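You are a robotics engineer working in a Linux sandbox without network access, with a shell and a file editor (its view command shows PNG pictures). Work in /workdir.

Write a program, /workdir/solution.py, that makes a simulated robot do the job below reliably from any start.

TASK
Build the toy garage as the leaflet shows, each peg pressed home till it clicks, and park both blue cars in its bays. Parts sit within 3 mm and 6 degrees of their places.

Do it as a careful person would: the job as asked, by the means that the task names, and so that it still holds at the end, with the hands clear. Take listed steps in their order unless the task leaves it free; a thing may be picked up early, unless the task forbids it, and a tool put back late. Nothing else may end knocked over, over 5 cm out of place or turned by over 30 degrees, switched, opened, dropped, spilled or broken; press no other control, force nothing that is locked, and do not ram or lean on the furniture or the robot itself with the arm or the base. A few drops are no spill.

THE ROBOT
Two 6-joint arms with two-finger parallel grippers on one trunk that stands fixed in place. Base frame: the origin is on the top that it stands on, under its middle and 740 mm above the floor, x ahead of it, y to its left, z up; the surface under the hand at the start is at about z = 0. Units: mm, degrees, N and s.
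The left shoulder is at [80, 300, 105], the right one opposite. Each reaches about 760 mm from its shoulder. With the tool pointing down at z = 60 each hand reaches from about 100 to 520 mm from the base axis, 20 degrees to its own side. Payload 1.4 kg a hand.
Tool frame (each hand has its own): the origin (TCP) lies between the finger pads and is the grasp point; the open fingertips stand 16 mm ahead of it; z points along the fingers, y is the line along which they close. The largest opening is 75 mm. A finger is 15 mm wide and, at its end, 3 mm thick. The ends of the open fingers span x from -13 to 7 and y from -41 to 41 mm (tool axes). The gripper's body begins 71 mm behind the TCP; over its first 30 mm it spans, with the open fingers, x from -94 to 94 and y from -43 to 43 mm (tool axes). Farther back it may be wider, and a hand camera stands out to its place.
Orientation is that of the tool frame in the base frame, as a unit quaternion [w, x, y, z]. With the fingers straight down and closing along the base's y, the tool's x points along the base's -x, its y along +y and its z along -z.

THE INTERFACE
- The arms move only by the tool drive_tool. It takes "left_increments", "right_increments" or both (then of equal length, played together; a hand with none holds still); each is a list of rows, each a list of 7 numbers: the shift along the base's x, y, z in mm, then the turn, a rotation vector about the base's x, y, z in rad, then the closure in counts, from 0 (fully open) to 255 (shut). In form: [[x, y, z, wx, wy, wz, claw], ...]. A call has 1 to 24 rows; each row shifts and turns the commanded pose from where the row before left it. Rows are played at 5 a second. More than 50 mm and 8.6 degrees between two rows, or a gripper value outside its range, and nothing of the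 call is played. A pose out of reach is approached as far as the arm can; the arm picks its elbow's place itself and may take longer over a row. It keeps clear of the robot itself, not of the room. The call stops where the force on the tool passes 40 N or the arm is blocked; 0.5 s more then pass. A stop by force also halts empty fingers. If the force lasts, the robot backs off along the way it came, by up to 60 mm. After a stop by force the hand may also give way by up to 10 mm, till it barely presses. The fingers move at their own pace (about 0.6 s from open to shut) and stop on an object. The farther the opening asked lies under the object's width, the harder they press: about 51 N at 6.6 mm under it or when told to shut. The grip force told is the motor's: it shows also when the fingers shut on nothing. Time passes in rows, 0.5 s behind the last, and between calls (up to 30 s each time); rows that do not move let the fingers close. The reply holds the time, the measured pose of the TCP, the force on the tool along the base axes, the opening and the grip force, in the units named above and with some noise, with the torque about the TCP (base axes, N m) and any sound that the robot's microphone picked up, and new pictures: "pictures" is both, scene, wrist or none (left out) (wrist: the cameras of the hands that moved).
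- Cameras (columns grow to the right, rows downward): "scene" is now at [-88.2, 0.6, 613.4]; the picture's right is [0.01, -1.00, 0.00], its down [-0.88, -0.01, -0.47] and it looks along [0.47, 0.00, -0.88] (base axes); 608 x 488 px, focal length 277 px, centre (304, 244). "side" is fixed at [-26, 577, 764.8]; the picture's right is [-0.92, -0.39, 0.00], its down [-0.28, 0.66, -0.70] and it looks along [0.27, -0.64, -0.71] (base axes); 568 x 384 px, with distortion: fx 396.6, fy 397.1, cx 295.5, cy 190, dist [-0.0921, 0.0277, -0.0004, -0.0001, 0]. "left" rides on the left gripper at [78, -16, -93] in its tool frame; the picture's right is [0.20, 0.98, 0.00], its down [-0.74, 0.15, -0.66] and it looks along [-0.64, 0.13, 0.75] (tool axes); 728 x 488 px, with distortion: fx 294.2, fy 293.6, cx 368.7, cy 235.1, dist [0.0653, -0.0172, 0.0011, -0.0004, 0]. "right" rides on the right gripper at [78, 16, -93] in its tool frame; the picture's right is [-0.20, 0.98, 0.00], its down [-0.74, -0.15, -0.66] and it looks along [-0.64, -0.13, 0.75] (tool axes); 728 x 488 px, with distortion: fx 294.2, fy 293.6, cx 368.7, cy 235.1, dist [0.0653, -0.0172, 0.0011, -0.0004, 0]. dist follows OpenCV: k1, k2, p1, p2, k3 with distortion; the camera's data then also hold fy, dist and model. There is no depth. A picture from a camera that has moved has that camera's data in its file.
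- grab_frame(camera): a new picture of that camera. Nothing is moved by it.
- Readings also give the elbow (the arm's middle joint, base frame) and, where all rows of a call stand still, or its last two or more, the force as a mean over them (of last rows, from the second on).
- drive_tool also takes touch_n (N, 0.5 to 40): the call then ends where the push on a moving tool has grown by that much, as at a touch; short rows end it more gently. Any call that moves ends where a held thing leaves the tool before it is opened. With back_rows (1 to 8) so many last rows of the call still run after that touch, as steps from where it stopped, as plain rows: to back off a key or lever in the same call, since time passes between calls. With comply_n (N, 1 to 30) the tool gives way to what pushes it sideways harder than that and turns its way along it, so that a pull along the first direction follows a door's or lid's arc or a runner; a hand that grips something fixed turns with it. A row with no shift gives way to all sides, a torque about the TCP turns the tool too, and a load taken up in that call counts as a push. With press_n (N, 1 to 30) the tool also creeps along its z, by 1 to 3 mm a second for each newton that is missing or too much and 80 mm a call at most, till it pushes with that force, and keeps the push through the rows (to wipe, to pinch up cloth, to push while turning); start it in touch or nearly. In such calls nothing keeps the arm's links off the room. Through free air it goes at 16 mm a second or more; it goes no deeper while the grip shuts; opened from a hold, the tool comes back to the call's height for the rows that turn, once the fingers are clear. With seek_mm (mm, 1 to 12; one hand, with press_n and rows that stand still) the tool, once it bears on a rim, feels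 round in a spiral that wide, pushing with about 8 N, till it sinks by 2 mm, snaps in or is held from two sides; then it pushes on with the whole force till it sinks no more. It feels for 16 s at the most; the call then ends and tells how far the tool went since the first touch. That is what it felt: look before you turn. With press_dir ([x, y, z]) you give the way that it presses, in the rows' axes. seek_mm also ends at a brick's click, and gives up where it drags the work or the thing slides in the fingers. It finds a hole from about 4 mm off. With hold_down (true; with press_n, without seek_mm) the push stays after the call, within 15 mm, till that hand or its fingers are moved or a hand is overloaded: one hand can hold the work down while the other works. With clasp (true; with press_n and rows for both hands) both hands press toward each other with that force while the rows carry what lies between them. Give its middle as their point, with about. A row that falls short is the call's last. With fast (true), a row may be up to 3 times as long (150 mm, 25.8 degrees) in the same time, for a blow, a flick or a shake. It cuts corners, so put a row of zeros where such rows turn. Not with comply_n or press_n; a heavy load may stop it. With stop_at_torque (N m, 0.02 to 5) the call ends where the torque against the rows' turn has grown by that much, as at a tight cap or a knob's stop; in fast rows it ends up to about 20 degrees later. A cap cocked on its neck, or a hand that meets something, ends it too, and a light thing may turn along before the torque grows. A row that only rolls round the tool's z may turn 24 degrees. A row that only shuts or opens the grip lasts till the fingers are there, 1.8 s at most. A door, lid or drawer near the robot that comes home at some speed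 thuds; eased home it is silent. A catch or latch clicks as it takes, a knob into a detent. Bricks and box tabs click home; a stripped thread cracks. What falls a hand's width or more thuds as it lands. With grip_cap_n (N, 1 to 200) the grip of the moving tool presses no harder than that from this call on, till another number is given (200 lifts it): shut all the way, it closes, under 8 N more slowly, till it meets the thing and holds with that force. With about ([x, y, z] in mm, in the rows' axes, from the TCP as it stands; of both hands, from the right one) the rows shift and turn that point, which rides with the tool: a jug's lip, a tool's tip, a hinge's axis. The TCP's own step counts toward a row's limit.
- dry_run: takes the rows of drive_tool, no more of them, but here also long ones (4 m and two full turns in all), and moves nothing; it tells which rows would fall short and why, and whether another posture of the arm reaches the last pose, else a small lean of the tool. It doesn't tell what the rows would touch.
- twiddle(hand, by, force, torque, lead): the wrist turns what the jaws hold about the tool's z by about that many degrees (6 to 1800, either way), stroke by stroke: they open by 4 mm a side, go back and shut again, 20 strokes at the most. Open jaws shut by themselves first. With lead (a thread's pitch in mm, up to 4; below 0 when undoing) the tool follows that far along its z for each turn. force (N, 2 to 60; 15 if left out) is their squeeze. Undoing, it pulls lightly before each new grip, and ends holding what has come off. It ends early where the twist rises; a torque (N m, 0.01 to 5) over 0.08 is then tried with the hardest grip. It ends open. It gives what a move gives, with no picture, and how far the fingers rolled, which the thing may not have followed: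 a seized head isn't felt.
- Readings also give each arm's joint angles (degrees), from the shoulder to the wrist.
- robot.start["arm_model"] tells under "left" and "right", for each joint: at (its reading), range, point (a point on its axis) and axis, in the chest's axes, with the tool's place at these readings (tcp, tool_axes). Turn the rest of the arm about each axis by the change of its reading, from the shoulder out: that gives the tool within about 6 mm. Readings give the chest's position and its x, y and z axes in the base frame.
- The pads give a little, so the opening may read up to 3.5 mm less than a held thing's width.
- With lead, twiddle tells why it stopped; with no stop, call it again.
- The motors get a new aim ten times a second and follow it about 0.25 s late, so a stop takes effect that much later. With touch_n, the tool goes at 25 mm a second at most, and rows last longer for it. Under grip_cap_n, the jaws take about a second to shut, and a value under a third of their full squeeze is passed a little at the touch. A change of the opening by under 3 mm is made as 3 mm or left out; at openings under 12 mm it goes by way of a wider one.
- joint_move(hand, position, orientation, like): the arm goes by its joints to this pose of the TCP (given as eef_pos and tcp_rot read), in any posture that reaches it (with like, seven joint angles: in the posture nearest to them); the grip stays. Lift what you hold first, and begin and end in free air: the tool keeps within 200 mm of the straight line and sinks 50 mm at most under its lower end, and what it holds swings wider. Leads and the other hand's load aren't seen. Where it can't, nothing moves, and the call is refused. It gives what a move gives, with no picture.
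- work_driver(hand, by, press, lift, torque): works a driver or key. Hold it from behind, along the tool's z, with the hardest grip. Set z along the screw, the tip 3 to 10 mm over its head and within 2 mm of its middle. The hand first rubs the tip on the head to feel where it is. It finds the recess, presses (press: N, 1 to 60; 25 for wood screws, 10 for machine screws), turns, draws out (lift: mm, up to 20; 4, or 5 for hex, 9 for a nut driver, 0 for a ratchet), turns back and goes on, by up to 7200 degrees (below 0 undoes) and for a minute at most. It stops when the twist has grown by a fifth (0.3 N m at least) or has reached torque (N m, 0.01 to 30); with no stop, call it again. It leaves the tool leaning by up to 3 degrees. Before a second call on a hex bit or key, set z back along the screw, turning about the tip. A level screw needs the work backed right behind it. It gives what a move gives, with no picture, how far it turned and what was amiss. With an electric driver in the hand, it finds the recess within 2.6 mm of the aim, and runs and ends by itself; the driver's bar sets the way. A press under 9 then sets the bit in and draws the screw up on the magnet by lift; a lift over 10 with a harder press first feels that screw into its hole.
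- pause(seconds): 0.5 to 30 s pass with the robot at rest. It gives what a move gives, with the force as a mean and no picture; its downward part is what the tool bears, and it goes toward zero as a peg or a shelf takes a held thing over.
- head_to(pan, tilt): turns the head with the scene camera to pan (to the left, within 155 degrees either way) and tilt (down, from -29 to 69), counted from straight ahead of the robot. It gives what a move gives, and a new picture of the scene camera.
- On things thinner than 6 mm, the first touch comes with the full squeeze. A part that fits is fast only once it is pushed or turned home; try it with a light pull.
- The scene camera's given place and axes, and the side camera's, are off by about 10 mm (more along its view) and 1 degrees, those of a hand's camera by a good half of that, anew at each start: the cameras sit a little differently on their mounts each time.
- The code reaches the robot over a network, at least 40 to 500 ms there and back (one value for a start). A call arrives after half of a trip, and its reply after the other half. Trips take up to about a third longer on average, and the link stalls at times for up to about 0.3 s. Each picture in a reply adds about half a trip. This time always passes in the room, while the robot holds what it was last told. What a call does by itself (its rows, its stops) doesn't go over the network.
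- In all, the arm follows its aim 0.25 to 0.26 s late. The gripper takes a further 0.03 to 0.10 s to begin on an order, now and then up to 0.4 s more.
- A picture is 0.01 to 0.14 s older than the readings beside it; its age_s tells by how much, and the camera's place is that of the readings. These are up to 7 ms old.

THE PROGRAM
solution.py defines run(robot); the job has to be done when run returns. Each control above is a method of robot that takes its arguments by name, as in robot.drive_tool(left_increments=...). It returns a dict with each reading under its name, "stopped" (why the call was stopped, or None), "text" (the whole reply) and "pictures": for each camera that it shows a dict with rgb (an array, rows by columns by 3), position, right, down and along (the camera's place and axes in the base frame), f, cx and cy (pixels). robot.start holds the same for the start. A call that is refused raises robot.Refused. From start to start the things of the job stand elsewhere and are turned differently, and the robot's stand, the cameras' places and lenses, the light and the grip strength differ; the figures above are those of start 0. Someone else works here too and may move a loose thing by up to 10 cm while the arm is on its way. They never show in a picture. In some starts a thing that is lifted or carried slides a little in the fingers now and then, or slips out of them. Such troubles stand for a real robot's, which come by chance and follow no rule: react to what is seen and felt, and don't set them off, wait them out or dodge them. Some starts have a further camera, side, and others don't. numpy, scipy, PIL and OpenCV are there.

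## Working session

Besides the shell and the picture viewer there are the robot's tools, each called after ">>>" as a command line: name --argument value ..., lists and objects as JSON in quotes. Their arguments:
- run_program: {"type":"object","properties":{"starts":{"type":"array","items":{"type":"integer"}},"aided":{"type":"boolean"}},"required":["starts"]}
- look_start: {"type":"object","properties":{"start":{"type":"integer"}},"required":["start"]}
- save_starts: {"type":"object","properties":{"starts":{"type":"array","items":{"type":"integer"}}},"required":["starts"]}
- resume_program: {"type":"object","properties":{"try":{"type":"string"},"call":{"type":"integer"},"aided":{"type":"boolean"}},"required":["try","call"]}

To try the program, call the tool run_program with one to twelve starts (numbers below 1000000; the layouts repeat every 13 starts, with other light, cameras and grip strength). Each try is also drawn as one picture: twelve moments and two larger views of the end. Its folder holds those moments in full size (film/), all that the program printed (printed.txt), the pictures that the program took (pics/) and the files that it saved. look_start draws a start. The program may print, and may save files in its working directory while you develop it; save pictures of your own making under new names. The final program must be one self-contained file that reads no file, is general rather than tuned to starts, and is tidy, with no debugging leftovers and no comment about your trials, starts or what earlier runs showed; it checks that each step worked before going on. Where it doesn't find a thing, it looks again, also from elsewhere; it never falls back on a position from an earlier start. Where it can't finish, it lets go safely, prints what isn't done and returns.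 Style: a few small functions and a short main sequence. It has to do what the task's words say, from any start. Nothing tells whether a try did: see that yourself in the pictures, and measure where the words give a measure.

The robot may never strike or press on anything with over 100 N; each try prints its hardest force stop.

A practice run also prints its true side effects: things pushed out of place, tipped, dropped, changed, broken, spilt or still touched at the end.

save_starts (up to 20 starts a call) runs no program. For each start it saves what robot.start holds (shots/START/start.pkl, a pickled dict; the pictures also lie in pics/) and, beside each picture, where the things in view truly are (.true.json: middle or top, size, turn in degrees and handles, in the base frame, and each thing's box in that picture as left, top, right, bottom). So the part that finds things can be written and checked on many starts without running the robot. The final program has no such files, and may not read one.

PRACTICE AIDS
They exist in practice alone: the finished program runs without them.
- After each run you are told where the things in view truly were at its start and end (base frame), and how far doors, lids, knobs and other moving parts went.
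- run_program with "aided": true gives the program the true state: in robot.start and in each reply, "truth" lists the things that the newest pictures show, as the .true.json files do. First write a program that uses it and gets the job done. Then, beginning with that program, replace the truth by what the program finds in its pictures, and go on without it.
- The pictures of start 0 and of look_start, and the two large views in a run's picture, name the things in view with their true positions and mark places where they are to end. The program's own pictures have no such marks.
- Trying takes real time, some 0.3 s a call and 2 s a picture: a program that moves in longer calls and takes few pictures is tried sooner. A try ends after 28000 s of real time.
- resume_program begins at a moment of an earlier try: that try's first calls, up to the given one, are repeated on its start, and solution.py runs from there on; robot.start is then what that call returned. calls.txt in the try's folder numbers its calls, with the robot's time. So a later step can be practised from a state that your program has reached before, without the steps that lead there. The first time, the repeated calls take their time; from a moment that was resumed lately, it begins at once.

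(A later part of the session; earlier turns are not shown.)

```bash
cd /workdir; cat src/f_room.py src/g_plan.py
```

```text
# ---------------------------------------------------------------- room to move

def finger_balls():
    """Balls (x, y, z, radius) that fill one finger of the shut hand."""
    balls = []
    for z, back, thickness, count in ((14, -4.5, 2.6, 3), (9, -9.5, 3.7, 4), (3, -15, 4.9, 5), (-4, -21, 6.2, 5),
                                      (-12, -29, 7.7, 5), (-22, -38, 11, 5), (-34, -48, 15, 4), (-48, -58, 21, 4)):
        for share in np.linspace(0, 1, count):
            r = thickness / 2 * (1 - 0.4 * share)
            balls.append((6.6 - r + share * (back + 2 * r - 6.6), r + max(0, -0.06 * z), z, r))
    return np.array(balls)


FINGER_BALLS = finger_balls()
PALM_BALLS = np.array([*[(x, y, -76, 17) for x in (-80, -55, -30, -7) for y in (-36, -12, 12, 36)],
                       *[(-44, 0, z, 32) for z in range(-205, -100, 25)], (-80, 0, -105, 24),
                       (79, 15, -93, 21), (79, -15, -93, 21), (5, 0, -118, 14), (30, 0, -110, 16), (55, 0, -102, 18)])
LINK_BALLS = {3: [(66, 0, 62, 44), (74, 0, 0, 36), (0, 0, 0, 42)],
              2: [(0, 0, 0, 55), *[(x, 0, 60, 38) for x in (50, 100, 150, 200)]],
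              1: [(0, 0, z, 42) for z in (70, 120, 170, 220)]}
PARKED = np.array([0, -35, 100, 55, 0, 0])


def hand_balls(gap):
    finger = FINGER_BALLS + np.multiply.outer(gap, [0, 0.5, 0, 0])[..., None, :]
    palm = np.broadcast_to(PALM_BALLS, np.shape(gap) + PALM_BALLS.shape)
    return np.concatenate([finger, finger * [1, -1, 1, 1], palm], -2)


def body_balls(arm, q, hand):
    """Middles and radii of the balls that fill the hand and the arm in these postures."""
    frames = arm.frames(q)
    groups = [(frames[-1], hand)] + [(frames[k], np.array(balls)) for k, balls in LINK_BALLS.items()]
    return (np.concatenate([apply(frame, balls[..., :3]) for frame, balls in groups], -2),
            np.concatenate([balls[..., 3].reshape(-1, balls.shape[-2])[0] for _, balls in groups]))


def apart(middles, radii, other_middles, other_radii):
    """How far each ball is from the nearest of the others."""
    a, b = middles.astype(np.float32), other_middles.astype(np.float32)
    squares = (a * a).sum(-1)[..., None] - 2 * a @ b.T + (b * b).sum(-1)
    return (np.sqrt(np.maximum(squares, 0)) - other_radii.astype(np.float32)).min(-1) - radii


def off_column(arm, middles, radii):
    """How far an arm's balls beyond the upper arm are from its own foot."""
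    return apart(middles, radii, apply(arm.foot, [(0, 0, 40), (0, 0, 110)]), np.array([65, 65]))[..., :-4]


class Bench:
    """The two arms, the parts and what stands around them."""

    def __init__(self, robot):
        self.robot, self.parts, self.base, self.rng = robot, [], None, np.random.default_rng(0)
        self.mishaps, self.patience = 0, 40
        self.arms = [Arm(robot, 'left', 1), Arm(robot, 'right', -1)]

    def other(self, arm):
        return self.arms[arm is self.arms[0]]

    def fence(self, back):
        """Keeps the arms off the head's stand, the leaflet behind the kit, the walls and the things beside the trays."""
        self.room = Solids([lathe([(55, -50), (55, 70)]), lathe([(38, 70)]) + lathe([(45, 520)], -155), block(200, 170, 500, 750, -110),
                            prism([(back, 0), (back + 165, 255), (900, 255), (900, -50), (back, -50)], 520, self.middle),
                            block(200, 3000, -50, 900, back + 340), block(3000, 200, -50, 900, 0, self.middle - 770),
                            block(900, 1000, -50, 85, 630, self.middle + 935)])
        for arm in self.arms:
            choices = PARKED + np.outer([50, 35, 20, 0], [arm.side, 0, 0, 0, 0, 0])
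            middles, radii = body_balls(arm, choices, hand_balls(75))
            arm.parked = choices[np.minimum((self.room.distance(middles) - radii).min(1), 50).argmax()]

    def clearance(self, arm, q, hand, floor=4, ignore=None, other=None):
        """How far the arm with these hand balls stays from everything, in each posture; 50 at most."""
        middles, radii = body_balls(arm, q, hand)
        rim = np.full(len(radii), 10.0)
        rim[:70] = np.tile(np.interp(FINGER_BALLS[:, Z], [-34, -4, 9], [10, 0, -3]), 2)
        rim[len(hand_balls(0)):hand.shape[-2]], rim[-4:] = 0, -60
        room = np.minimum(middles[..., Z] - radii - rim - np.asarray(floor)[..., None], 50)
        room = np.minimum(room, self.room.distance(middles) - radii)
        room[..., :-4] = np.minimum(room[..., :-4], off_column(arm, middles, radii))
        mate = self.other(arm)
        beside, sizes = body_balls(mate, mate.parked if other is None else other, hand_balls(mate.gap))
        near = np.minimum.reduce([norm(middles - beside[k]) for k in (0, 86, -8, -3)]) < radii + 190
        room[near] = np.minimum(room[near], apart(middles[near], 0, beside, sizes) - np.broadcast_to(radii, near.shape)[near])
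        for part in self.parts:
            if part is not ignore and part.carrier is not arm:
                near = ((middles - part.centre) ** 2).sum(-1) < (part.shape.radius + radii + 35) ** 2
                distance = part.shape.solids.distance(apply(inv(part.pose), middles[near]))
                room[near] = np.minimum(room[near], distance - np.broadcast_to(radii, near.shape)[near])
        return room.min(-1)

    def laden(self, arm):
        """The hand's balls as it is now, with what it holds."""
        points = apply(arm.load.place, np.r_[arm.load.shape.points[:70], arm.load.shape.box]) if arm.load else np.zeros((0, 3))
        return np.r_[hand_balls(arm.gap), np.c_[points, np.ones(len(points))]]

    def route(self, arm, goal, floor=4):
        """Two postures by way of which the arm gets to the goal with room to spare."""
        rng, hand, ends = self.rng, self.laden(arm), np.array([arm.lagging, goal])
        other = self.other(arm).lagging
        first, last = self.clearance(arm, ends, hand, floor, other=other)
        shares = np.r_[np.arange(0, 1, 1 / 7), np.arange(1, 2, 1 / 20), np.linspace(2, 3, 8)]
        blend = np.maximum(1 - abs(shares[:, None] - np.arange(4)), 0)
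        vias = ends - np.mgrid[0:37:12, 0:37:12].reshape(2, -1).T[..., None] * [0, 1, 0, 0, 0, 0]
        for spread in (1, 1, 0.7, 0.7, 0.5, 0.5, 0.3, 0.3, 0):
            vias = np.clip(vias, np.minimum(JOINT_LOW, ends), np.maximum(JOINT_HIGH, ends))
            ways = blend @ np.insert(vias, [0, 2], ends, axis=1)
            gone = np.cumsum(norm(np.diff(arm.frames(ways)[-1][..., :3, 3], axis=1, prepend=np.tile(
                arm.pose[:3, 3], (len(ways), 1, 1)))), axis=1)
            left = gone[:, -1:] - gone
            height = np.maximum(floor, np.minimum(75, 0.4 * np.minimum(gone, left) - 15))
            wanted = np.minimum(30, np.minimum(first + 0.25 * gone, last + 0.25 * left)) - 3
            lack = np.maximum(wanted - self.clearance(arm, ways, hand, height, other=other), 0)
            best = (gone[:, -1] + abs(np.diff(ways, axis=1)).sum((1, 2)) + 40 * lack.max(1) + 5 * lack.sum(1)).argmin()
            if lack[best].max() < 3 or not spread:
                break
            vias = vias[best] + np.r_[np.zeros((1, 2, 6)), rng.normal(size=(24, 2, 6)) * spread * [12, 12, 15, 20, 20, 30]
                                      * (rng.random((24, 2, 6)) < 0.5)]
        if self.clearance(arm, ways[best], hand, floor, other=other).min() < min(first, last, 12) - 3:
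            raise Trouble(f'no free way for the {arm.name} arm')
        return vias[best]

    def travel(self, arm, goal, floor=4):
        if abs(goal - arm.lagging).max() > 2.5:
            arm.drift = EYE
            arm.follow([*self.route(arm, goal, floor), goal], 36)

    def park(self, arm):
        self.travel(arm, arm.parked)

    def view(self, arm, picture):
        balls = [np.column_stack(body_balls(a, a.lagging, hand_balls(a.gap)))[-7 if a is arm else 0:] for a in self.arms]
        columns = [(60, 300 * side, z, 45) for side in BOTH for z in (20, 70, 120)] + [(0, 0, 20, 58), (-10, 0, 90, 40)]
        return View(picture, arm, np.concatenate([*balls, columns]))

    def look(self, arm):
        arm.drive(pictures='wrist')
        return self.view(arm, arm.picture)

    def outlooks(self, arm, target, floor):
        """Postures from which the hand's camera sees the target, with a cost for each."""
        azimuth, slant, roll, distance = self.rng.uniform([0, 0, 0, 190], [360, 48, 360, 360], (1500, 4)).T
        cameras = shift(*target) @ turn(Z, azimuth) @ turn(Y, 180 + slant) @ turn(Z, roll) @ shift(0, 0, -distance)
        q = arm.solve(cameras @ turn(X, -20) @ inv(arm.camera))
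        k = np.flatnonzero(slack_of(q) > 6)
        k = k[self.clearance(arm, q[k], self.laden(arm), floor) > 35] if len(k) else k
        return q[k], (distance[k] / 220) ** 2 + (slant[k] / 45) ** 2


# ---------------------------------------------------------------- choosing grasps

PLAY = 13  # by how much the fingers are wider than the part on their way in and out
BACK_OFF = shift(0, 0, -np.array([0, 20, 40, 60]))
HAND_OVER_COST = 5
SLIPS = twist([(1, 0, 1, 0, 1.5, 0), (-1, 0, 1, 0, -1.5, 0)])  # how a grasp may differ from its plan


def swept_balls(gap):
    """The hand's balls with the fingers open, and those of the fingers' ends when they are shut on the part."""
    return np.concatenate([hand_balls(gap), hand_balls(gap - PLAY)[..., np.r_[:22, 35:57], :]], -2)


class Grasps:
    """The ways to hold one kind of part: the tool's pose in the part's frame, the width and a cost."""

    def __init__(self, shape):
        found = []
        for point, closing, width, cost in shape.grips:
            across = unit(np.cross(closing, (0, 0, -1) if abs(closing[Z]) < 0.5 else (0, 1, 0)))
            frame = shift(*point)
            frame[:3, :3] = np.c_[across, closing, np.cross(across, closing)]
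            around = (frame @ turn(Y, np.arange(0, 360, 15))[:, None] @ turn(Z, [0, 180])).reshape(-1, 4, 4)
            for depth, extra in shape.depths:
                poses = around @ shift(0, 0, -depth)
                shut, wide = hand_balls(width + 1), hand_balls(min(width + PLAY, 75))
                fits = (shape.solids.distance(apply(poses, shut[:, :3])) - shut[:, 3]).min(1) > -0.2
                room = (shape.solids.distance(apply(poses[:, None] @ BACK_OFF, wide[:, :3])) - wide[:, 3]).min((1, 2))
                found += [(poses[k], width, cost + extra + max(4 - room[k], 0) / 3) for k in np.flatnonzero(fits & (room > 0.8))]
        self.poses, self.widths, self.costs = map(np.array, zip(*found))
        self.gaps, self.known_pairs = np.minimum(self.widths + PLAY, 75), None

    def meeting(self, pose, gap, among=slice(None)):
        """The cost of a hand-over between a hand at that pose and one with each of the grasps."""
        own, others = swept_balls(gap), inv(pose) @ self.poses[among]
        k = np.flatnonzero(others[:, Z, Z] < 0.5)
        balls = swept_balls(self.gaps[among][k])
        room = np.zeros(len(others))
        room[k] = apart(apply(others[k], balls[..., :3]), balls[..., 3], own[:, :3], own[:, 3]).min(1, initial=50)
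        return np.where(room > 2.5, HAND_OVER_COST + (np.maximum(9 - room, 0) / 4) ** 2, np.inf)

    def pairs(self):
        if self.known_pairs is None:
            self.known_pairs = np.full((len(self.poses),) * 2, np.inf)
            for k, (pose, gap) in enumerate(zip(self.poses, self.gaps)):
                self.known_pairs[k, k:] = self.known_pairs[k:, k] = self.meeting(pose, gap, slice(k, None))
        return self.known_pairs


def squeeze(room, ample, scant):
    """The cost of having so little room: none if ample, steep under scant, and no way at all well under that."""
    return np.where(room > scant - 2.5, (np.maximum(ample - room, 0) / (ample - scant) * 1.5) ** 2
                    + 3 * np.maximum(scant - room, 0) ** 2, np.inf)


def cramped(q):
    """The cost of being near the joints' limits somewhere on each way."""
    return squeeze(slack_of(q).min(-1), 9, 0.5)


def stop_costs(bench, arm, part, tools, gaps, floor):
    """The cost of coming to each of the tool poses with open fingers and of lifting from there."""
    strict = arm.solve(np.stack([tools, raised(tools, 13)], 1))
    costs = cramped(strict) + (1 + tools[:, Z, Z]) * 2
    k = np.flatnonzero(np.isfinite(costs))
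    if len(k):
        q = arm.solve(np.concatenate([tools[k, None] @ BACK_OFF, raised(tools[k], 35)[:, None]], 1), LEAN)
        room = bench.clearance(arm, np.nan_to_num(q), hand_balls(gaps[k])[:, None], floor, part).min(1)
        costs[k] += squeeze(room, 8, 2.5) + np.where(slack_of(q).min(1) > -1.5, 0, np.inf)
    return costs, strict[:, 0]


def press_costs(arm, q, point):
    """The cost of pushing down on the point from each posture: the more the arm gives, the higher."""
    frames = arm.frames(q)
    pressing = q + strain(frames, point, -25 * UPRIGHT)
    give = norm(arm.frames(pressing)[-1][..., :3, 3] - frames[-1][..., :3, 3])
    room = off_column(arm, *body_balls(arm, pressing, hand_balls(20))).min(-1)
    costs = (give / 55) ** 2 + (np.maximum(give - 85, 0) / 10) ** 2 + (np.maximum(35 - room, 0) / 12) ** 2
    return cramped(pressing[:, None] * 0.95) + np.nan_to_num(costs)


def seat_costs(bench, arm, part, seat, grasps, gaps):
    """The cost of bringing the part home with each grasp, for each of its turns that look alike."""
    poses = seat @ part.shape.turns[:, None]
    tools = (poses @ grasps).reshape(-1, 4, 4)
    costs, q = stop_costs(bench, arm, part, tools, np.tile(gaps, len(poses)), 4)
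    if part.shape not in (CAR, DECK):
        socket = apply(seat, part.shape.socket)
        costs += press_costs(arm, q, socket)
        costs += (norm(apply(tools, (0, 0, 6))[:, :2] - socket[:2]) / max(12, part.shape.radius / 3)) ** 2
        fingers = hand_balls(np.tile(gaps, len(poses)) - PLAY)[:, :70]
        spare = (apply(tools, fingers[..., :3])[..., Z] - fingers[..., 3]).min(1) - socket[Z]
        costs += squeeze(spare - bench.mishaps / 2, 8, 4.5)
    return costs.reshape(len(poses), -1)


def costs_to_go(bench, part, seat, hand_overs):
    """For each arm and grasp, the least cost of getting the part into the seat with up to so many hand-overs."""
    grasps = GRASPS[part.shape]
    costs = np.array([np.mean([seat_costs(bench, arm, part, seat, grasps.poses @ slip, grasps.gaps) for slip in SLIPS], 0).min(0)
                      for arm in bench.arms]) + 1.5 * grasps.costs
    for _ in range(hand_overs):
        costs = np.minimum(costs, (grasps.pairs() + costs[::-1, None]).min(2) + grasps.costs)
    return costs


def choose_pick(bench, parts, seat):
    """The best of the parts to take for the seat, the arm for it and the grasp's number."""
    grasps = GRASPS[parts[0].shape]
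    picks = np.array([[stop_costs(bench, arm, part, part.pose @ grasps.poses, grasps.gaps, part.lowest)[0]
                       for arm in bench.arms] for part in parts])
    picks += bench.rng.random(picks.shape) * bench.mishaps
    for hand_overs in (0, 3):
        costs = picks + costs_to_go(bench, parts[0], seat, hand_overs)
        if costs.min() < HAND_OVER_COST + 2 or hand_overs and np.isfinite(costs.min()):
            part, arm, number = np.unravel_index(costs.argmin(), costs.shape)
            return parts[part], bench.arms[arm], number
    raise Trouble(f'no way to take a {parts[0].shape.name} to its place')


def choose_hand_over(bench, part, costs):
    """Of the other hand's grasps with these costs: the best that both arms can meet at, with the giver's posture."""
    giver, taker, grasps = part.carrier, bench.other(part.carrier), GRASPS[part.shape]
    places = shift(*bench.rng.uniform([190, -130, 130], [400, 130, 290], (4000, 3)).T)
    places[:, :3, :3] = Rotation.random(len(places), bench.rng).as_matrix()
    places = places @ shift(*-part.shape.centre)
    giving = giver.solve((places @ inv(part.place))[:, None] @ BACK_OFF[[0, 3]])
    effort = cramped(giving) + np.nan_to_num(abs(giving[:, 0] - giver.lagging).sum(1)) / 300 + places[:, Z, 3] / 150
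    places, giving, effort = (values[np.isfinite(effort)] for values in (places, giving, effort))
    best = (np.inf, None, None)
    for number in np.argsort(costs)[:12]:
        if costs[number] + effort.min(initial=np.inf) < best[0]:
            taking = taker.solve((places @ grasps.poses[number])[:, None] @ BACK_OFF[[0, 3]])
            total = costs[number] + effort + cramped(taking)
            for k in np.argsort(total)[:15]:
                if total[k] < best[0] and all(
                        bench.clearance(arm, q[k], hand, 60, part).min() > 20 for arm, q, hand in
                        ((giver, giving, bench.laden(giver)), (taker, taking, hand_balls(grasps.gaps[number])))):
                    middles, radii = body_balls(giver, giving[k, 0], hand_balls(giver.gap))
                    others, sizes = body_balls(taker, taking[k, 0], hand_balls(grasps.gaps[number]))
                    if min(apart(middles[-12:], radii[-12:], others, sizes).min(),
                           apart(others[-12:], sizes[-12:], middles, radii).min()) > 25:
                        best = (total[k], number, giving[k, 0])
    return best


GRASPS = {shape: Grasps(shape) for shape in (PUMP, PILLAR, DECK, RAMP, SIGN, LAMP, CAR, RAIL)}
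```

```bash
cd /workdir; cat src/h_survey.py src/j_main.py
```

```text
# ---------------------------------------------------------------- looking round

def find_base(bench):
    """Finds the base roughly with the head's camera, turning the head if need be."""
    reply = bench.robot.start
    for pan in (0, 35, -35, None):
        view = View(reply['pictures']['scene'])
        found = candidates([view], BASE, (60, -480), (560, 480), 0)
        if found and found[0][0] > 0.6:
            base = found[0][1]
            right_way_round([view], base)
            base.place = raised(base.place, -base.place[Z, 3])
            return base
        if pan is not None:
            reply = bench.robot.head_to(pan=pan, tilt=62)
    raise Trouble('the base is not to be seen')


def look_at(bench, arm, targets, earlier=(), floor=90):
    """Takes a picture of each target that the arm can look at, each from a posture unlike the earlier ones."""
    views = []
    for target in targets:
        postures, costs = bench.outlooks(arm, target, floor)
        if len(postures):
            known = np.array([arm.parked] + [view.q for view in [*earlier, *views] if view.arm is arm])
            change = postures[:, None] - known
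            novelty = np.hypot(norm(change / [90, 60, 60, 60, 35, 130]), change[..., 1:4].sum(-1) / 25).min(1)
            effort = abs(postures - arm.lagging).sum(1) / 600
            bench.travel(arm, postures[(costs + effort - 2 * np.minimum(novelty, 1.3)).argmin()], floor)
            views.append(bench.look(arm))
    return views


def tour(bench):
    """Pictures of the base and of the table to both sides of it."""
    views, middle = [], bench.middle
    for arm in bench.arms:
        on_base = apply(bench.base.pose, [(-70, 0, 14), (0, 40, 14), (70, 0, 14), (0, -40, 14)])
        beside = [(x, middle + y * arm.side, 30) for x, y in ((250, 220), (220, 370), (420, 360), (430, 240))]
        across = [(x, middle - 250 * arm.side, 20) for x in (410, 260) if arm.side * middle > 100]
        bench.travel(bench.other(arm), bench.other(arm).parked, 90)
        views += look_at(bench, arm, [*across[::-1], *on_base, *beside])
    return views


KIT = {BASE: 1, DECK: 1, RAMP: 1, PILLAR: 4, CAR: 2, SIGN: 1, RAIL: 2, PUMP: 2, LAMP: 2}
LOOSE = np.array([5, 5, 2.5, 1.5, 1.5, 5])
FLAT = np.array([15, 15, 0.01, 0.01, 0.01, 2])
FIXED = np.full(6, 0.05)


def missing(bench):
    counts = {shape: count - sum(part.shape is shape for part in bench.parts) for shape, count in KIT.items()}
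    return {shape: count for shape, count in counts.items() if count > 0}


def clash(part, other):
    """Whether the two would be in each other."""
    inner = part.shape.points - part.shape.outward * part.shape.depth[:, None]
    return (other.shape.solids.distance(apply(inv(other.pose) @ part.pose, inner)) < 0.5).mean() > 0.1


def floors_at(bench, shape, low, high):
    """The heights at which a part of that kind may rest between two corners."""
    plates = [part for part in bench.parts if part.shape in (BASE, DECK) and shape not in (BASE, DECK)
              and (abs(part.centre[:2] - (low + high) / 2) < (high - low) / 2 + 100).all()]
    return [2, *[14] * (shape is DECK), *[apply(part.pose, part.shape.key)[Z] + 1.5 for part in plates]]


def spot(bench, views, shape, low, high, floors, witnesses=2, least=0.66):
    """Adds to the bench those missing parts of a kind that enough views bear out. Returns the doubtful ones."""
    options, doubtful = [], []
    for floor in floors:
        for score, part in candidates(views, shape, low, high, floor, bench.parts, 3 * missing(bench)[shape] + 3):
            if score > 0.3:
                near = copies(facing(views, part))
                if shape in (BASE, DECK):
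                    right_way_round(near, part)
                share, _ = adjust(near, {part: LOOSE}, bench.parts, slack=2 * SLACK)[part]
                sightings = [Sighting(view, part, bench.parts, 2) for view in near]
                options.append((score, share, sum(s.count > 30 and s.hits > least * s.count for s in sightings), part))
                part.quality = options[-1][:3]  #dbg
    for score, share, clear, part in sorted(options, key=lambda option: -option[0] - option[1]):
        if shape in missing(bench) and not any(clash(part, other) for other in bench.parts + doubtful):
            if clear >= witnesses and share > least:
                bench.parts.append(part)
            elif clear and score > 0.4:
                doubtful.append(part)
    return doubtful if shape in missing(bench) else []


def spot_trays(bench, views, low, high):
    """Adds the trays to the bench, so that the fingers keep off their rims."""
    cells = np.mgrid[low[X]:high[X]:2, low[Y]:high[Y]:2, 9:10].transpose(1, 2, 3, 0)
    tinted, seen = votes(views, BROWN, cells.reshape(-1, 3))
    brown = cv2.morphologyEx(np.uint8(tinted / seen > 0.55).reshape(cells.shape[:2]), cv2.MORPH_OPEN, np.ones((2, 2)))
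    for blob in cv2.findContours(cv2.dilate(brown, np.ones((7, 7))), cv2.RETR_EXTERNAL, cv2.CHAIN_APPROX_SIMPLE)[0]:
        middle, sides, angle = cv2.minAreaRect(np.float32(low + 2 * blob[:, 0, ::-1] - 1))
        frame, options = shift(*middle) @ turn(Z, angle + 90 * (sides[0] < sides[1])), []
        for shape in TRAYS:
            spare = np.sort(sides)[::-1] - 12 - shape.size[:2]
            for corner in np.array(block(*spare, 0, 0)[::2]) if abs(spare - 20).max() < 45 else ():
                part = Part(shape, frame @ shift(*corner))
                options.append((adjust(copies(views), {part: FLAT}, bench.parts, (6, 3, 2), slack=FIXED)[part][0], part))
        if options:
            bench.parts.append(max(options, key=lambda pair: pair[0])[1])
            dbg('  tray', six(bench.parts[-1].place), np.round([o[0] for o in options], 2))  #dbg


def calibrate(bench, views):
    """Finds the arms' errors, first from the base alone, then also from the parts to both sides of it."""
    base = bench.base
    for arm in bench.arms:
        find_camera(arm, [view for view in views if view.arm is arm])
    whole = [view for view in views if view.shows(apply(base.pose, BASE.points)).mean() > 0.55
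             and norm(view.pose[:3, 3] - base.centre) < 420]
    whole = [view for view in whole if align(view, [base], [15, 15, 15, 2, 2, 3]) > 0.55]
    if any(sum(view.arm is arm for view in whole) < 2 for arm in bench.arms):
        raise Trouble("the hands' cameras do not show the base")
    adjust(whole, {base: FLAT}, (), (8, 5, 3, 2), bench.arms)
    for view in views:
        view.place(view.slack)
    for shape, floor in ((DECK, 14), (PILLAR, 2), (CAR, 2), (RAIL, 2)):
        spot(bench, views, shape, base.centre[:2] - 480, base.centre[:2] + 480, [floor], 1, 0.55)
    refine(bench, views, (8, 6, 4, 3, 2))
    bench.parts = [base]


def refine(bench, views, reaches):
    adjust(views, {part: FLAT if part is bench.base else LOOSE for part in bench.parts}, bench.parts, reaches, bench.arms)


def search(bench, views, near, doubtful=()):
    """Looks round, starting near that point, till the whole kit is known."""
    middle = bench.middle
    cells = np.mgrid[-20:500:40, middle - 460:middle + 461:40, 15:16].reshape(3, -1).T
    looks, visited = sum(view.covers(cells) for view in views) + np.zeros(len(cells)), [np.full(3, 9e3)]
    for _ in range(30):
        if missing(bench):
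            hints = [part.centre for part in doubtful if (norm(np.array(visited) - part.centre) < 25).sum() < 2]
            target = hints[0] if hints else cells[(norm(cells - near) + 250 * looks).argmin()]
            visited.append(target)
            looks += norm(cells - target) < 50
            seen = look_anywhere(bench, target, views)
            dbg('  search', target, len(seen), {s.name: n for s, n in missing(bench).items()}, len(doubtful))  #dbg
            if seen:
                views += seen
                looks += seen[0].covers(cells)
                low, high = target[:2] - 170, target[:2] + 170
                doubtful = [part for part in doubtful if part.shape in missing(bench) and norm(part.centre - target) > 100]
                for shape in missing(bench):
                    doubtful += spot(bench, views, shape, low, high, floors_at(bench, shape, low, high))
                del views[:-24]


def look_anywhere(bench, target, earlier, floor=90):
    """A picture of the target by the nearer arm that can look at it."""
    for arm in sorted(bench.arms, key=lambda arm: abs(norm(arm.foot[:2, 3] - target[:2]) - 220)):
        if len(bench.outlooks(arm, target, floor)[0]) > 3:
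            bench.park(bench.other(arm))
            return look_at(bench, arm, [target], earlier[-2:], floor)
    return []


def survey(bench):
    """Finds the base, the arms' errors and all the parts."""
    bench.base = find_base(bench)
    bench.parts, bench.middle = [bench.base], bench.base.centre[Y]
    bench.fence(440)
    views = tour(bench)
    calibrate(bench, views)
    low, high, doubtful = np.array([-60, bench.middle - 520]), np.array([520, bench.middle + 480]), []
    for shape in missing(bench):
        doubtful += spot(bench, views, shape, low, high, [14 if shape is DECK else 2])
    refine(bench, views, (3, 2))
    search(bench, views, np.median([part.centre for part in bench.parts], 0), doubtful)
    refine(bench, views, (3, 2))
    spot_trays(bench, views, low, high + 20)
    bench.fence(max(440, *[part.centre[X] + 20 for part in bench.parts]))


# ---------------------------------------------------------------- the job

def on_deck(x, y):
    return shift(x - 61, y, 90)


# The leaflet's steps: a kind of part and its seats on the base.
STEPS = [(PUMP, [shift(x, 0, 14) for x in (-85, -37)]),
         (PILLAR, [shift(x, y, 14) for x in (-122, 0) for y in (-68, 68)]),
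         (DECK, [shift(-61, 0, 84)]),
         (RAMP, [shift(76.1, 0, 14)]),
         (SIGN, [on_deck(-62, 0)]),
         (LAMP, [on_deck(-62, y) for y in (-41, 41)]),
         (CAR, [on_deck(0, y) for y in (-34, 34)]),
         (RAIL, [on_deck(0, y) for y in (-73, 73)])]


def jobs(bench):
    """The seats that are still empty, in the leaflet's order; within a step, the far ones first."""
    built = np.array([part.place[:3, 3] for part in bench.parts if part.carrier is bench.base] + [np.zeros(3)])
    return [(shape, seat) for shape, seats in STEPS for seat in sorted(seats, key=lambda s: -(bench.base.pose @ s)[X, 3])
            if norm(built - seat[:3, 3]).min() > 1]


def check_cars(bench):
    """Looks once more at the cars, which nothing holds in their bays."""
    for car in [part for part in bench.parts if part.shape is CAR]:
        for view in look_anywhere(bench, car.centre, []):
            check_car(bench, view.arm, car, car.place)


def build(bench):
    """Mounts one part after the other, recovering from mishaps."""
    trouble, checked = None, False
    while not checked:
        left = len(jobs(bench))
        try:
            if trouble:
                recover(bench, trouble)
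            if left:
                dbg_mark(bench, jobs(bench)[0][0].name)  #dbg
                mount(bench, *jobs(bench)[0])
            else:
                check_cars(bench)
                checked = True
            trouble, bench.mishaps = None, 0
        except Trouble as mishap:
            print(mishap)
            trouble, bench.mishaps, bench.patience = mishap, bench.mishaps + 1, bench.patience - 1
            if bench.mishaps > 8 or not bench.patience:
                raise


def withdraw(bench):
    """Lays down what is still held and takes both hands away from the garage."""
    for arm in sorted(bench.arms, key=lambda arm: -abs(arm.lagging - arm.parked).max()):
        for _ in range(3):
            try:
                get_clear(bench, arm)
                if arm.load:
                    set_aside(bench, arm)
                bench.park(arm)
                break
            except Trouble as mishap:
                print(mishap)


def run(robot):
    bench = Bench(robot)
    try:
        survey(bench)
        build(bench)
        print('The garage is built and both cars are parked.')
    except Trouble as trouble:
        print(f'Giving up: {trouble}. Not in place:', ', '.join(shape.name for shape, _ in jobs(bench)) if bench.base else 'all')
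    if bench.base:
        withdraw(bench)
```

```bash
cd /workdir; cat src/i_skills.py
```

```text
# ---------------------------------------------------------------- handling parts

HELD = np.array([3, 0.5, 3, 0.7, 4, 0.7])
STILL_HELD = np.array([0.7, 0.4, 0.7, 0.5, 1, 0.5])
RESTING = np.array([1, 1, 1, 0.7, 0.7, 1.5])
SLIDING = np.array([1.5, 1.5, 0.01, 0.01, 0.01, 1])
ASTRAY = np.array([3, 3, 3, 0.6, 0.6, 0.6])


class Gone(Trouble):
    """A part is not where it was."""

    def __init__(self, part):
        super().__init__(f'a {part.shape.name} is not where it was')
        self.part = part


def track(bench, view, part, doubts, spread):
    """Fits a part where it was, or nearby if it clearly fits better there. Returns the share found of its outline."""
    others, fits = [other for other in bench.parts if other is not part], []
    for scale in (0, 1, 2):
        trial = copy.copy(part)
        if scale:
            snap([view], trial, scale * spread, 2.5 * scale)
        share, count = adjust(copies([view]), {trial: spread if scale else doubts}, others, (3, 2, 2), slack=FIXED)[trial]
        fits.append((share * min(1, count / 25) - 0.1 * bool(scale), share, trial.place))
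    dbg('      track', part.shape.name, count, np.round([f[1] for f in fits], 2))  #dbg
    _, share, part.place = max(fits, key=lambda fit: fit[0])
    return share if count > 12 else 1


def agreement(found):
    """Above zero if the outlines were mostly found."""
    return sum((share - 0.45) * count for part, (share, count) in found.items() if part.shape not in TRAYS)


def bearings(bench, arm, marks=(), rough=False, target=None, grip=STILL_HELD):
    """Takes a picture and corrects by it the arm's reckoning, the marks' places and that of the hand's load.

    Returns the share found of each mark's outline, and the number of samples looked for.
    """
    view, load, found = bench.look(arm), arm.load, {}
    dbg_state(bench, arm, marks, rough)  #dbg
    if load:
        slid = load.place @ arm.grasp
        load.place = twist(np.r_[slid[:3, 3], rotvec(slid)] * [1, 0, 1, 0, 1, 0]) @ inv(arm.grasp)
        if arm.gap < 1.5 or track(bench, view, load, grip, HELD) < 0.4:
            raise Gone(load)
    shown = [part for part in marks if view.shows(apply(part.pose, part.shape.points[:60])).mean() > 0.1]
    if shown:
        doubts = {part: FIXED if part.carrier else SLIDING if part.shape in (BASE, *TRAYS) else RESTING for part in shown}
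        places, fits = [part.place for part in shown], []
        for spread in ([0, 0, 0, 0, 0, 0], [4, 4, 4, 1, 1, 1], [9, 9, 9, 1.5, 1.5, 1.5])[rough:]:
            for part, place in zip(shown, places):
                part.place = place
            view.place()
            if any(spread):
                align(view, [part for part in shown if part.shape not in TRAYS] or shown, spread)
            found = adjust([view], doubts, bench.parts, (6, 4, 2.5, 2)[not rough:], slack=ASTRAY)
            fits.append((agreement(found), found, view.slack, [part.place for part in shown]))
            if min(share + (count < 30 or part.shape in TRAYS) for part, (share, count) in found.items()) > 0.6:
                break
        _, found, slack, places = max(fits, key=lambda fit: fit[0])
        view.place(slack)
        for part, place in zip(shown, places):
            part.place = place
        if target in shown:
            found[target] = track(bench, view, target, LOOSE / 2, LOOSE), found[target][1]
        if agreement(found) > 0:
            arm.drift = view.tool @ inv(arm.pose) @ arm.drift
    dbg_view(bench, arm, view, found)  #dbg
    return found


def take(bench, arm, part, number, marks):
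    """Brings the open hand round the part, looking twice on the way, and shuts it."""
    grasps = GRASPS[part.shape]
    grasp, arm.leeway = grasps.poses[number], grasps.gaps[number]
    arm.open(arm.leeway)
    bench.travel(arm, arm.solve(part.pose @ grasp @ BACK_OFF[3], LEAN), min(part.lowest, 4))
    for k, ahead in enumerate((BACK_OFF[1], EYE)):
        found = bearings(bench, arm, marks, not k, None if part.carrier else part)
        for mark, (share, count) in found.items():
            if mark is part and count > 25 and share < 0.45:
                raise Trouble(f'the {arm.name} hand does not see what it is to take') if part.carrier else Gone(part)
            if count > 80 and share < 0.2 and mark.shape in KIT and not bench.mishaps:
                raise Gone(mark.carrier or mark)
        if k:
            arm.settle(part.pose @ grasp @ BACK_OFF[1], (0, 0, 10), [2.5, 2.5, 4, 4, 4, 4], tries=2)
        arm.line(part.pose @ grasp @ ahead)
    arm.settle(part.pose @ grasp, (0, 0, 5), [1.5, 1.5, 1.5, 3, 3, 3], tries=2)
    dbg('  at grasp', six(inv(part.pose @ grasp) @ arm.pose), arm.force)  #dbg
    arm.open(0)
    dbg('  gap', arm.gap, grasps.widths[number], arm.force)  #dbg
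    if arm.gap < 1.5 or abs(arm.gap + 0.9 - grasps.widths[number]) > 2.5:
        let_go(arm)
        raise Trouble(f'the {arm.name} hand has missed') if part.carrier else Gone(part)
    arm.load, arm.grasp = part, grasp
    part.attach(arm)


def let_go(arm):
    """Opens the hand a little and draws it back."""
    arm.load = None
    arm.open(arm.leeway)
    arm.line(arm.pose @ BACK_OFF[3], 16, must=False)


def fetch(bench, shape, seat):
    """Picks up whichever loose part of that kind suits the seat best, but first one that lies on the garage."""
    loose = [part for part in bench.parts if part.shape is shape and not part.carrier]
    if not loose:
        raise Trouble(f'no {shape.name} is to be seen')
    part, arm, number = choose_pick(bench, [part for part in loose if part.lowest > 10] or loose, bench.base.pose @ seat)
    dbg('pick', part.shape.name, part.centre, arm.name, number, (part.pose @ GRASPS[part.shape].poses[number])[:3, 2])  #dbg
    bench.park(bench.other(arm))
    part.source = part.centre
    marks = [mark for mark in bench.parts if norm(mark.centre - part.centre) < max(130, mark.shape.radius + 30)]
    take(bench, arm, part, number, marks)
    arm.line(raised(arm.pose, 35), must=False)
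    bearings(bench, arm, grip=HELD / 2)
    return part


def hand_over(bench, part, number, posture):
    giver, taker = part.carrier, bench.other(part.carrier)
    dbg('hand over', number, posture)  #dbg
    bench.travel(giver, posture)
    bearings(bench, giver)
    take(bench, taker, part, number, [part])
    let_go(giver)
    bearings(bench, taker, grip=HELD)
    bench.park(giver)


def pass_on(bench, part, seat):
    """Passes the part from hand to hand till it is held so that it can be seated. Returns the seat, turned to suit."""
    for hand_overs in (3, 2, 1, 0):
        arm = part.carrier
        direct = seat_costs(bench, arm, part, bench.base.pose @ seat, inv(part.place)[None], np.array([arm.leeway]))[:, 0]
        dbg('  direct', arm.name, direct)  #dbg
        if direct.min() < HAND_OVER_COST + 1 or not hand_overs:
            break
        costs = costs_to_go(bench, part, bench.base.pose @ seat, hand_overs - 1)[int(arm is bench.arms[0])]
        costs += GRASPS[part.shape].meeting(inv(part.place), arm.leeway) + bench.rng.random(len(costs)) * bench.mishaps
        cost, number, posture = choose_hand_over(bench, part, costs)
        dbg('  via', costs.min(), cost)  #dbg
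        if cost >= direct.min():
            break
        hand_over(bench, part, number, posture)
    if not np.isfinite(direct.min()):
        set_aside(bench, part.carrier)
        raise Gone(part)
    return seat @ part.shape.turns[direct.argmin()]


def set_aside(bench, arm):
    """Lays what the hand holds on a free spot of the table, near where it came from."""
    part, count = arm.load, 1500
    spots = bench.rng.uniform([150, bench.middle - 400, 4], [420, bench.middle + 400, 4], (count, 3))
    spots[:count // 5, :2] = part.source[:2]
    rests = np.array(part.shape.rests)[bench.rng.integers(len(part.shape.rests), size=count)]
    poses = shift(*spots.T) @ turn(Z, bench.rng.uniform(0, 360, count)) @ rests
    tools = poses @ inv(part.place)
    costs = stop_costs(bench, arm, part, tools, np.full(count, arm.leeway), 2)[0] + norm(spots - part.source) / 100
    for other in bench.parts:
        if other is not part:
            room = other.shape.solids.distance(apply(inv(other.pose) @ poses, part.shape.points[:60])).min(1)
            costs[room < 12] = np.inf
    if np.isfinite(costs.min()):
        bench.travel(arm, arm.solve(raised(tools[costs.argmin()], 35), LEAN))
    for _ in range(60):
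        if arm.force[Z] < 3 and part.lowest > -2:
            arm.line(raised(arm.pose, -max(4, part.lowest - 20)))
    part.attach(None)
    let_go(arm)


def push(arm, tool, point, forces):
    """Pushes ever harder, straight down, from that pose of the tool. Tells whether something has snapped home."""
    q = arm.solve(tool)
    try:
        for force in forces:
            if 'snap' not in arm.heard:
                arm.drive([q + arm.sag + strain(arm.frames(q), apply(tool, point), -force * UPRIGHT)], 2)
                dbg('  press', force, apply(arm.pose, point) - apply(tool, point), arm.force)  #dbg
    except Trouble as stop:
        print(stop)
    arm.drive([q + arm.sag])
    return 'snap' in arm.heard


PEG_HEIGHT = {PUMP: 9, PILLAR: 10, DECK: 12, RAMP: 9, SIGN: 9, LAMP: 9, RAIL: 8, CAR: 0}
STAND_OFF = 3


class Seating:
    """Bringing a held part into its seat."""

    def __init__(self, bench, part, seat):
        self.bench, self.part, self.seat, self.arm = bench, part, seat, part.carrier
        self.socket, self.contact = shift(*part.shape.socket), PEG_HEIGHT[part.shape]
        self.marks = [p for p in bench.parts if bench.base in (p, p.carrier) and (p.place[Z, 3] > 80) == (seat[Z, 3] > 85)]

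    @property
    def home(self):
        """The tool's pose when the part is seated."""
        return self.bench.base.pose @ self.seat @ inv(self.part.place)

    @property
    def point(self):
        """The socket, in the tool's frame."""
        return (self.part.place @ self.socket)[:3, 3]

    @property
    def off(self):
        """How far the socket is from its place."""
        return apply(self.arm.pose, self.point) - apply(self.home, self.point)

    def look(self, rough=False):
        found = bearings(self.bench, self.arm, self.marks, rough)
        if agreement(found) <= 0:
            raise Gone(self.bench.base)
        dbg('  off', self.off, rotvec(self.arm.pose @ inv(self.home)))  #dbg

    def approach(self):
        """Comes to stand just over the seat; the ramp comes from the side, to keep off the deck."""
        aside = shift(*self.bench.base.pose[:3, X] * 16 * (self.part.shape is RAMP))
        self.bench.travel(self.arm, self.arm.solve(aside @ raised(self.home, self.contact + 28), LEAN))
        self.look(rough=True)
        self.arm.line(raised(self.home, self.contact + STAND_OFF + 1.5))

    def aim(self, offset):
        """Lines the socket up with that offset from its place, on the arc that the shoulder alone will take it."""
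        arc = jacobian(self.arm.frames(self.arm.lagging), apply(self.arm.pose, self.point))[1]
        slant, lean = arc[:2] / arc[Z], min(2, 55 / self.part.shape.radius)
        goal = shift(*offset + slant * STAND_OFF, self.contact + STAND_OFF) @ self.home
        self.arm.settle(goal, self.point, [0.45, 0.45, 1.5, 1.3 * lean, 1.3 * lean, 0.8 * lean], slant, 4)
        return arc[Z]

    def peck(self, offset):
        """Lowers the part onto its peg and, if it catches there, jiggles it. Tells whether it has slipped over it."""
        arm, shoulder = self.arm, np.eye(6)[1]
        sinking = self.aim(offset)
        dbg('  aimed', offset, self.off, rotvec(self.arm.pose @ inv(self.home)))  #dbg
        stroke = (self.contact - 6 - self.off[Z]) / sinking
        arm.drive([arm.q + arm.sag + shoulder * (arm.friction + stroke * share) for share in np.linspace(0, 1, 5)], 2)
        dbg('  pecked', self.off, arm.force)  #dbg
        if self.off[Z] > self.contact - 4:
            frames, socket, pressing = arm.frames(arm.q), apply(arm.pose, self.point), arm.aim
            circle = turn(Z, np.arange(0, 720, 45))[:, :3, X] * min(2.2, 1 + 0.3 * arm.force[Z])
            arm.drive([*[pressing + strain(frames, socket, force) for force in circle], pressing])
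            dbg('  jiggled', self.off, arm.force)  #dbg
        if self.off[Z] > self.contact - 4:
            self.look()
        return self.off[Z] < self.contact - 3

    def press(self):
        """Pushes the part down. Tells whether it is home: the deck, which has no catch, when it is low enough."""
        self.arm.line(self.home)
        dbg('  down', self.off, self.arm.force)  #dbg
        if self.part.shape is DECK:
            push(self.arm, self.home, self.point, (6, 12))
            self.look()
            return self.off[Z] < 2 and norm(rotvec(self.arm.pose @ inv(self.home))) < 3
        return push(self.arm, self.home, self.point, (10, 17, 22, 27, 31))

    def press_home(self):
        """Tries where the peg most likely is, by what was seen and by where the part has landed so far."""
        self.approach()
        sight = unit(self.home[:3, :3] @ (self.arm.camera[:3, 3] - self.point))
        pegs = self.bench.rng.normal(size=(1500, 4)) @ np.r_[0.6 * np.eye(3), [1.3 * sight]]
        near, odds = abs(pegs[:, None, :2] - pegs[:200, :2]).max(2) < 0.9, np.ones(len(pegs))
        for k in range(8):
            self.look()
            if self.peck(pegs[(odds @ near).argmax(), :2] * bool(k)) and self.press():
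                return
            miss = self.off - pegs - self.contact * UPRIGHT
            odds *= np.where(abs(miss[:, :2]).max(1) < 1, 0.25, 1) * (np.exp(-miss[:, Z] ** 2 / 2) + 0.1)
            self.arm.line(raised(self.arm.pose, self.contact + STAND_OFF + 2 - self.off[Z]))
        raise Trouble(f'the {self.part.shape.name} does not go home')

    def set_down(self):
        self.approach()
        self.look()
        sinking = self.aim(np.zeros(2))
        self.arm.drive([self.arm.q + self.arm.sag + np.eye(6)[1] * (self.arm.friction - (self.off[Z] + 2) / sinking)], 3)
        dbg('  down', self.off, self.arm.force)  #dbg
        self.arm.relax()


def check_car(bench, arm, car, seat):
    """Counts the car as parked if it is seen to stand well within its bay."""
    car.attach(None)
    deck = next(part for part in bench.parts if part.shape is DECK)
    share, count = bearings(bench, arm, [deck, car], True, car).get(car, (0, 0))
    off = inv(bench.base.pose @ seat) @ car.pose
    dbg('  parked', six(off))  #dbg
    if share < 0.45:
        raise Gone(car)
    if norm(off[:2, 3]) > 2 or norm(rotvec(off)) > 4:
        raise Trouble('a car stands askew')
    car.carrier, car.place = bench.base, seat


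def mount(bench, shape, seat):
    """Brings one part of that kind into the seat."""
    part = next((arm.load for arm in bench.arms if arm.load), None) or fetch(bench, shape, seat)
    seat = pass_on(bench, part, seat)
    arm, seating = part.carrier, Seating(bench, part, seat)
    dbg('seat', arm.name, seating.home[:3, 2], six(inv(part.place)))  #dbg
    arm.heard = ''
    try:
        seating.set_down() if shape is CAR else seating.press_home()
    except Trouble:
        if 'snap' not in arm.heard:
            raise
    if shape is CAR:
        part.attach(None)
        let_go(arm)
        check_car(bench, arm, part, seat)
    else:
        part.carrier, part.place = bench.base, seat
        let_go(arm)


def refind_base(bench):
    """Looks for the base again, with all that is built on it."""
    base, views = bench.base, []
    top = max([90] + [part.centre[Z] + part.shape.size[Z] / 2 for part in bench.parts if part.carrier is base])
    for target in apply(base.pose, [(90, 0, 14), (0, 50, 14), (0, -50, 14), (-60, 0, 14)]):
        views += look_anywhere(bench, target, views, top)
    found = candidates(views, BASE, base.centre - 220, base.centre + 220, 0)
    if not found or found[0][0] < 0.4:
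        raise Trouble('the base is not to be seen')
    place = raised(found[0][1].place, -found[0][1].place[Z, 3])
    base.place = max(place, place @ turn(Z, 180), key=lambda pose: pose[:3, X] @ base.place[:3, X])
    adjust(views, {base: FLAT}, bench.parts)


def get_clear(bench, arm):
    """Draws a hand back that is close to something."""
    if bench.clearance(arm, arm.lagging[None], bench.laden(arm), other=bench.other(arm).lagging)[0] < 12:
        arm.line(raised(arm.pose, 25) if arm.load else arm.pose @ BACK_OFF[2], must=False)


def recover(bench, trouble):
    """Gets the hands free and the picture of the table right again."""
    gone = getattr(trouble, 'part', None)
    for arm in bench.arms:
        if arm.load:
            arm.drive(still=3)
            if arm.gap < 1.5:
                gone, arm.load = arm.load, None
                gone.attach(None)
        if not arm.load and arm.claw == 255:
            arm.open(arm.leeway)
    for arm in sorted(bench.arms, key=lambda arm: bool(arm.load)):
        get_clear(bench, arm)
        if arm.load and arm.load is gone:
            set_aside(bench, arm)
    if gone is bench.base:
        refind_base(bench)
    elif gone in bench.parts:
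        bench.parts.remove(gone)
    if missing(bench):
        search(bench, [], (gone or bench.base).centre * [1, 1, 0])
    for arm in bench.arms:
        if bench.other(arm).load:
            bench.park(arm)
```

```bash
cd /workdir; cat dev/drv.py dev/full.py dev/brief.sh dev/moved.py; ls runs | tail -20; ls runs/022_start11 | head -30; cat tmp/ed.py
```

```text
# development driver: logs, overlays, checkpoints
from dv import *
import traceback, copyreg, io
SHAPES={s.name:s for s in KINDS.values()}; SHAPES.update({f'tray{k}':s for k,s in enumerate(TRAYS)})
class P(pickle.Pickler):
    def persistent_id(s,o):
        if isinstance(o,Shape): return next(k for k,v in SHAPES.items() if v is o)
        if isinstance(o,(Spy,Replay,Fake)): return 'robot'
        if isinstance(o,np.ndarray) and o.dtype==np.uint8 and o.ndim==3: return 'rgb'
def dump(o,f): P(open(f,'wb')).dump(o)
def undump(f,robot=None):
    class U(pickle.Unpickler):
        def persistent_load(s,k): return robot if k=='robot' else None if k=='rgb' else SHAPES[k]
    return U(open(f,'rb')).load()
PLAIN=None
def hooks(robot):
    def drive(arm,rows,opt,r):
        odd={k:v for k,v in r.items() if k not in robot.start and 'joints allow' not in k and 'mean force' not in k and k not in('truth',)}
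        odd={k:v for k,v in odd.items() if not k.startswith('stop')}
        if odd or r['stopped']: print(f'    [{robot.n}] {arm.name} {str(r["stopped"] or "").replace("; the commanded pose is now the measured one","")} {odd}',flush=True)
    def view(bench,arm,v,found):
        s=' '.join(f'{p.shape.name}{"*" if p.carrier is arm else ""}:{a:.2f}/{n}' for p,(a,n) in found.items())
        extra=''
        if arm.load: extra=f' slid {six(arm.load.place@arm.grasp)}'
        print(f'    [{robot.n}] look {arm.name} {np.array(v.slack)} {s}{extra}',flush=True)
        if robot.truth and arm.load:
            tb=[t for t in robot.truth if t['name']=='garage base']; c=[t for t in robot.truth if KINDS.get(t['name']) is arm.load.shape]
            if tb and c:
                mine=v.tool@arm.load.place; t=min(c,key=lambda t:norm(apply(mine,arm.load.shape.centre)-t['centre']))
                print('      truth-mine (base frame)',apply(inv(truth_part(tb[0]).pose),t['centre'])-apply(inv(bench.base.pose)@mine,arm.load.shape.centre),'yaw',round(t['yaw']-tb[0]['yaw'],1),'tilt',t['tilt'])
        cv2.imwrite(f'v{robot.n:04d}.jpg',draw(v,list(found))[:,:,::-1],[1,92])
    def mark(bench,name):
        dump(bench,f'cp{robot.n:04d}.pkl'); print(f'== checkpoint {robot.n} {name} cpu {time.process_time():.0f} clock {robot.last.get("clock")}',flush=True)
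    def state(bench,arm,marks,rough): dump((bench,arm.name,rough,marks),f's{robot.n:04d}.pkl')
    core.dbg_drive,core.dbg_view,core.dbg_mark,core.dbg_state=drive,view,mark,state
def wrap(robot,body,n0=0):
    sys.stdout=open('out.txt','w'); robot=Spy(robot,False); robot.n=n0; hooks(robot)
    try: body(robot)
    except Exception: print(traceback.format_exc())
    print('cpu',time.process_time(),robot.n)
    pickle.dump(robot.log,open('log.pkl','wb')); sys.stdout.flush()
def rest_of_job(bench):
    bench.patience=40; build(bench); withdraw(bench)
import re
def pic_of(d,n,cam):
    "the picture of call n"
    fs=sorted(f for f in glob.glob(f'{d}/pics/*.png') if not os.path.basename(f).startswith('000_')); log=pickle.load(open(f'{d}/log.pkl','rb'))
    k=sum(1 for name,a,r in log[1:n] if a.get('pictures') or name in('grab_frame','head_to')); assert fs[k].endswith(cam+'.png'),fs[k]
    return np.ascontiguousarray(cv2.imread(fs[k])[:,:,::-1])
def load_log(d):
    "the Spy log with the pictures put back"
    log=pickle.load(open(f'{d}/log.pkl','rb')); fs=sorted(f for f in glob.glob(f'{d}/pics/*.png') if not os.path.basename(f).startswith('000_')); k=0
    for i,(n,a,r) in enumerate(log):
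        if i and r.get('pictures'):
            (cam,p),=r['pictures'].items(); f=fs[k]; k+=1; assert f.endswith(cam+'.png'),(f,cam); r['pictures']=Lazy(cam,p,f)
    return log
class Lazy:
    def __init__(s,cam,base,f): s.cam,s.base,s.f=cam,base,f
    def get(s,k): return s[k] if k==s.cam else None
    def __getitem__(s,k): return dict(s.base,rgb=np.ascontiguousarray(cv2.imread(s.f)[:,:,::-1]))
def crop(v,parts,focus,k=4,half=(75,75),raw=False):
    u=v.pixel(apply(v.sees(focus),focus.shape.centre)); x0=int(np.clip(u[0]-half[0],0,728-2*half[0])); y0=int(np.clip(u[1]-half[1],0,488-2*half[1]))
    im=draw(v,[] if raw else parts,k,not raw); return im[y0*k:(y0+2*half[1])*k,x0*k:(x0+2*half[0])*k]
def replay(d,cp,body,onview,n0=None):
    "re-runs body(bench) from a checkpoint on the logged replies"
    log=load_log(d); n=int(cp); r=Replay(log); r.k=n-(n0 or 0); bench=undump(f'{d}/cp{n:04d}.pkl',r)
    core.dbg=lambda *a:None; core.dbg_view=lambda b,a,v,f:onview(r.k+(n0 or 0),b,a,v,f)
    try: body(bench)
    except (AssertionError,IndexError,Trouble) as e: print('replay ended',repr(e))
    return bench
def next_job(bench):
    n=sum(p.carrier is bench.base for p in bench.parts); return list(jobs(bench))[n]
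def state_at(d,n,n0=0):
    "bench, arm, marks, rough as they were at the look of call n; bearings() can be run on them"
    bench,name,rough,marks=undump(f'{d}/s{n:04d}.pkl',Fake(None)); arm=bench.arms[name=='right']
    arm.picture['rgb']=pic_of(d,n-n0,name); bench.look=lambda a:bench.view(a,a.picture)
    return bench,arm,marks,rough
def joint_steps(d):
    "(call, arm, aims through the call, q before, q after, reply) for each drive"
    log=pickle.load(open(f'{d}/log.pkl','rb')); b=Bench(Fake(log[0][2])); T={a:chain(a.foot,a.q)[-1] for a in b.arms}; out=[]
    for n,(name,k,r) in enumerate(log):
        for a in b.arms:
            if name=='drive_tool' and a.name+'_increments' in k:
                aims=[unchain(a.foot,T[a])]; q0=a.q
                for row in k[a.name+'_increments']:
                    M=T[a].copy(); M[:3,3]+=row[:3]; M[:3,:3]=Rotation.from_rotvec(row[3:6]).as_matrix()@M[:3,:3]; T[a]=M; aims.append(unchain(a.foot,M))
                a.take(dict(r,pictures={})); out.append((n,a.name,np.array(aims),q0,a.q,r))
                if r['stopped']: T[a]=chain(a.foot,a.q)[-1]
    return out
import sys; sys.path.insert(0,'/workdir/dev')
from drv import *
def run(robot): wrap(robot,core.run)
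#!/bin/bash
# brief.sh RUN [from-pattern]
f=/workdir/runs/$1/out.txt
sed -n "/${2:-.}/,\$p" $f | grep -v "track\|look \|truth-mine\|  press\|  off\|aimed\|pecked\|jiggled\|  down\|at grasp\|  gap\|snap\|  via\|  tray" | cut -c1-${3:-170}
from drv import *
d=sys.argv[1]
log=pickle.load(open(f'{d}/log.pkl','rb'))
last={}
for n,(name,k,r) in enumerate(log):
    for t in r.get('truth') or []:
        key=t.get('id') or t['name']
        c=[p for p in last.get(key,[]) if norm(np.array(p['centre'])-t['centre'])<2 and abs(p['tilt']-t['tilt'])<4]
        if not c:
            if n and (len(sys.argv)<3 or sys.argv[2] in t['name']): print(n,round(r['clock']),t['name'],t['centre'],t['yaw'],t['tilt'])
            last.setdefault(key,[]).append(t)
012_start0
013_start0
014_start0
014_start13
015_start13
016_start0
017_start0
018_start0
018_start2
018_start9
019_start0
020_start9
021_start9
022_start1
022_start10
022_start11
022_start13
022_start2
022_start6
022_start8
calls.txt
cp0082.pkl
cp0094.pkl
cp0157.pkl
cp0203.pkl
cp0279.pkl
cp0318.pkl
cp0347.pkl
cp0510.pkl
cp0651.pkl
cp0789.pkl
cp0806.pkl
cp0897.pkl
cp0988.pkl
cp1087.pkl
cp1113.pkl
cp1137.pkl
cp1216.pkl
cp1246.pkl
cp1337.pkl
cp1365.pkl
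cp1404.pkl
cp1437.pkl
film
film.png
log.pkl
out.txt
pics
printed.txt
s0086.pkl
def sub(f,a,b):
    f='/workdir/src/'+f; s=open(f).read(); assert s.count(a)==1,(f,a,s.count(a))
    open(f,'w').write(s.replace(a,b))
def cut(f,a,b,new):
    f='/workdir/src/'+f; s=open(f).read(); assert s.count(a)==1,(f,a,s.count(a)); i=s.index(a); j=s.index(b,i+1) if b else len(s)
    open(f,'w').write(s[:i]+new+s[j:])
```

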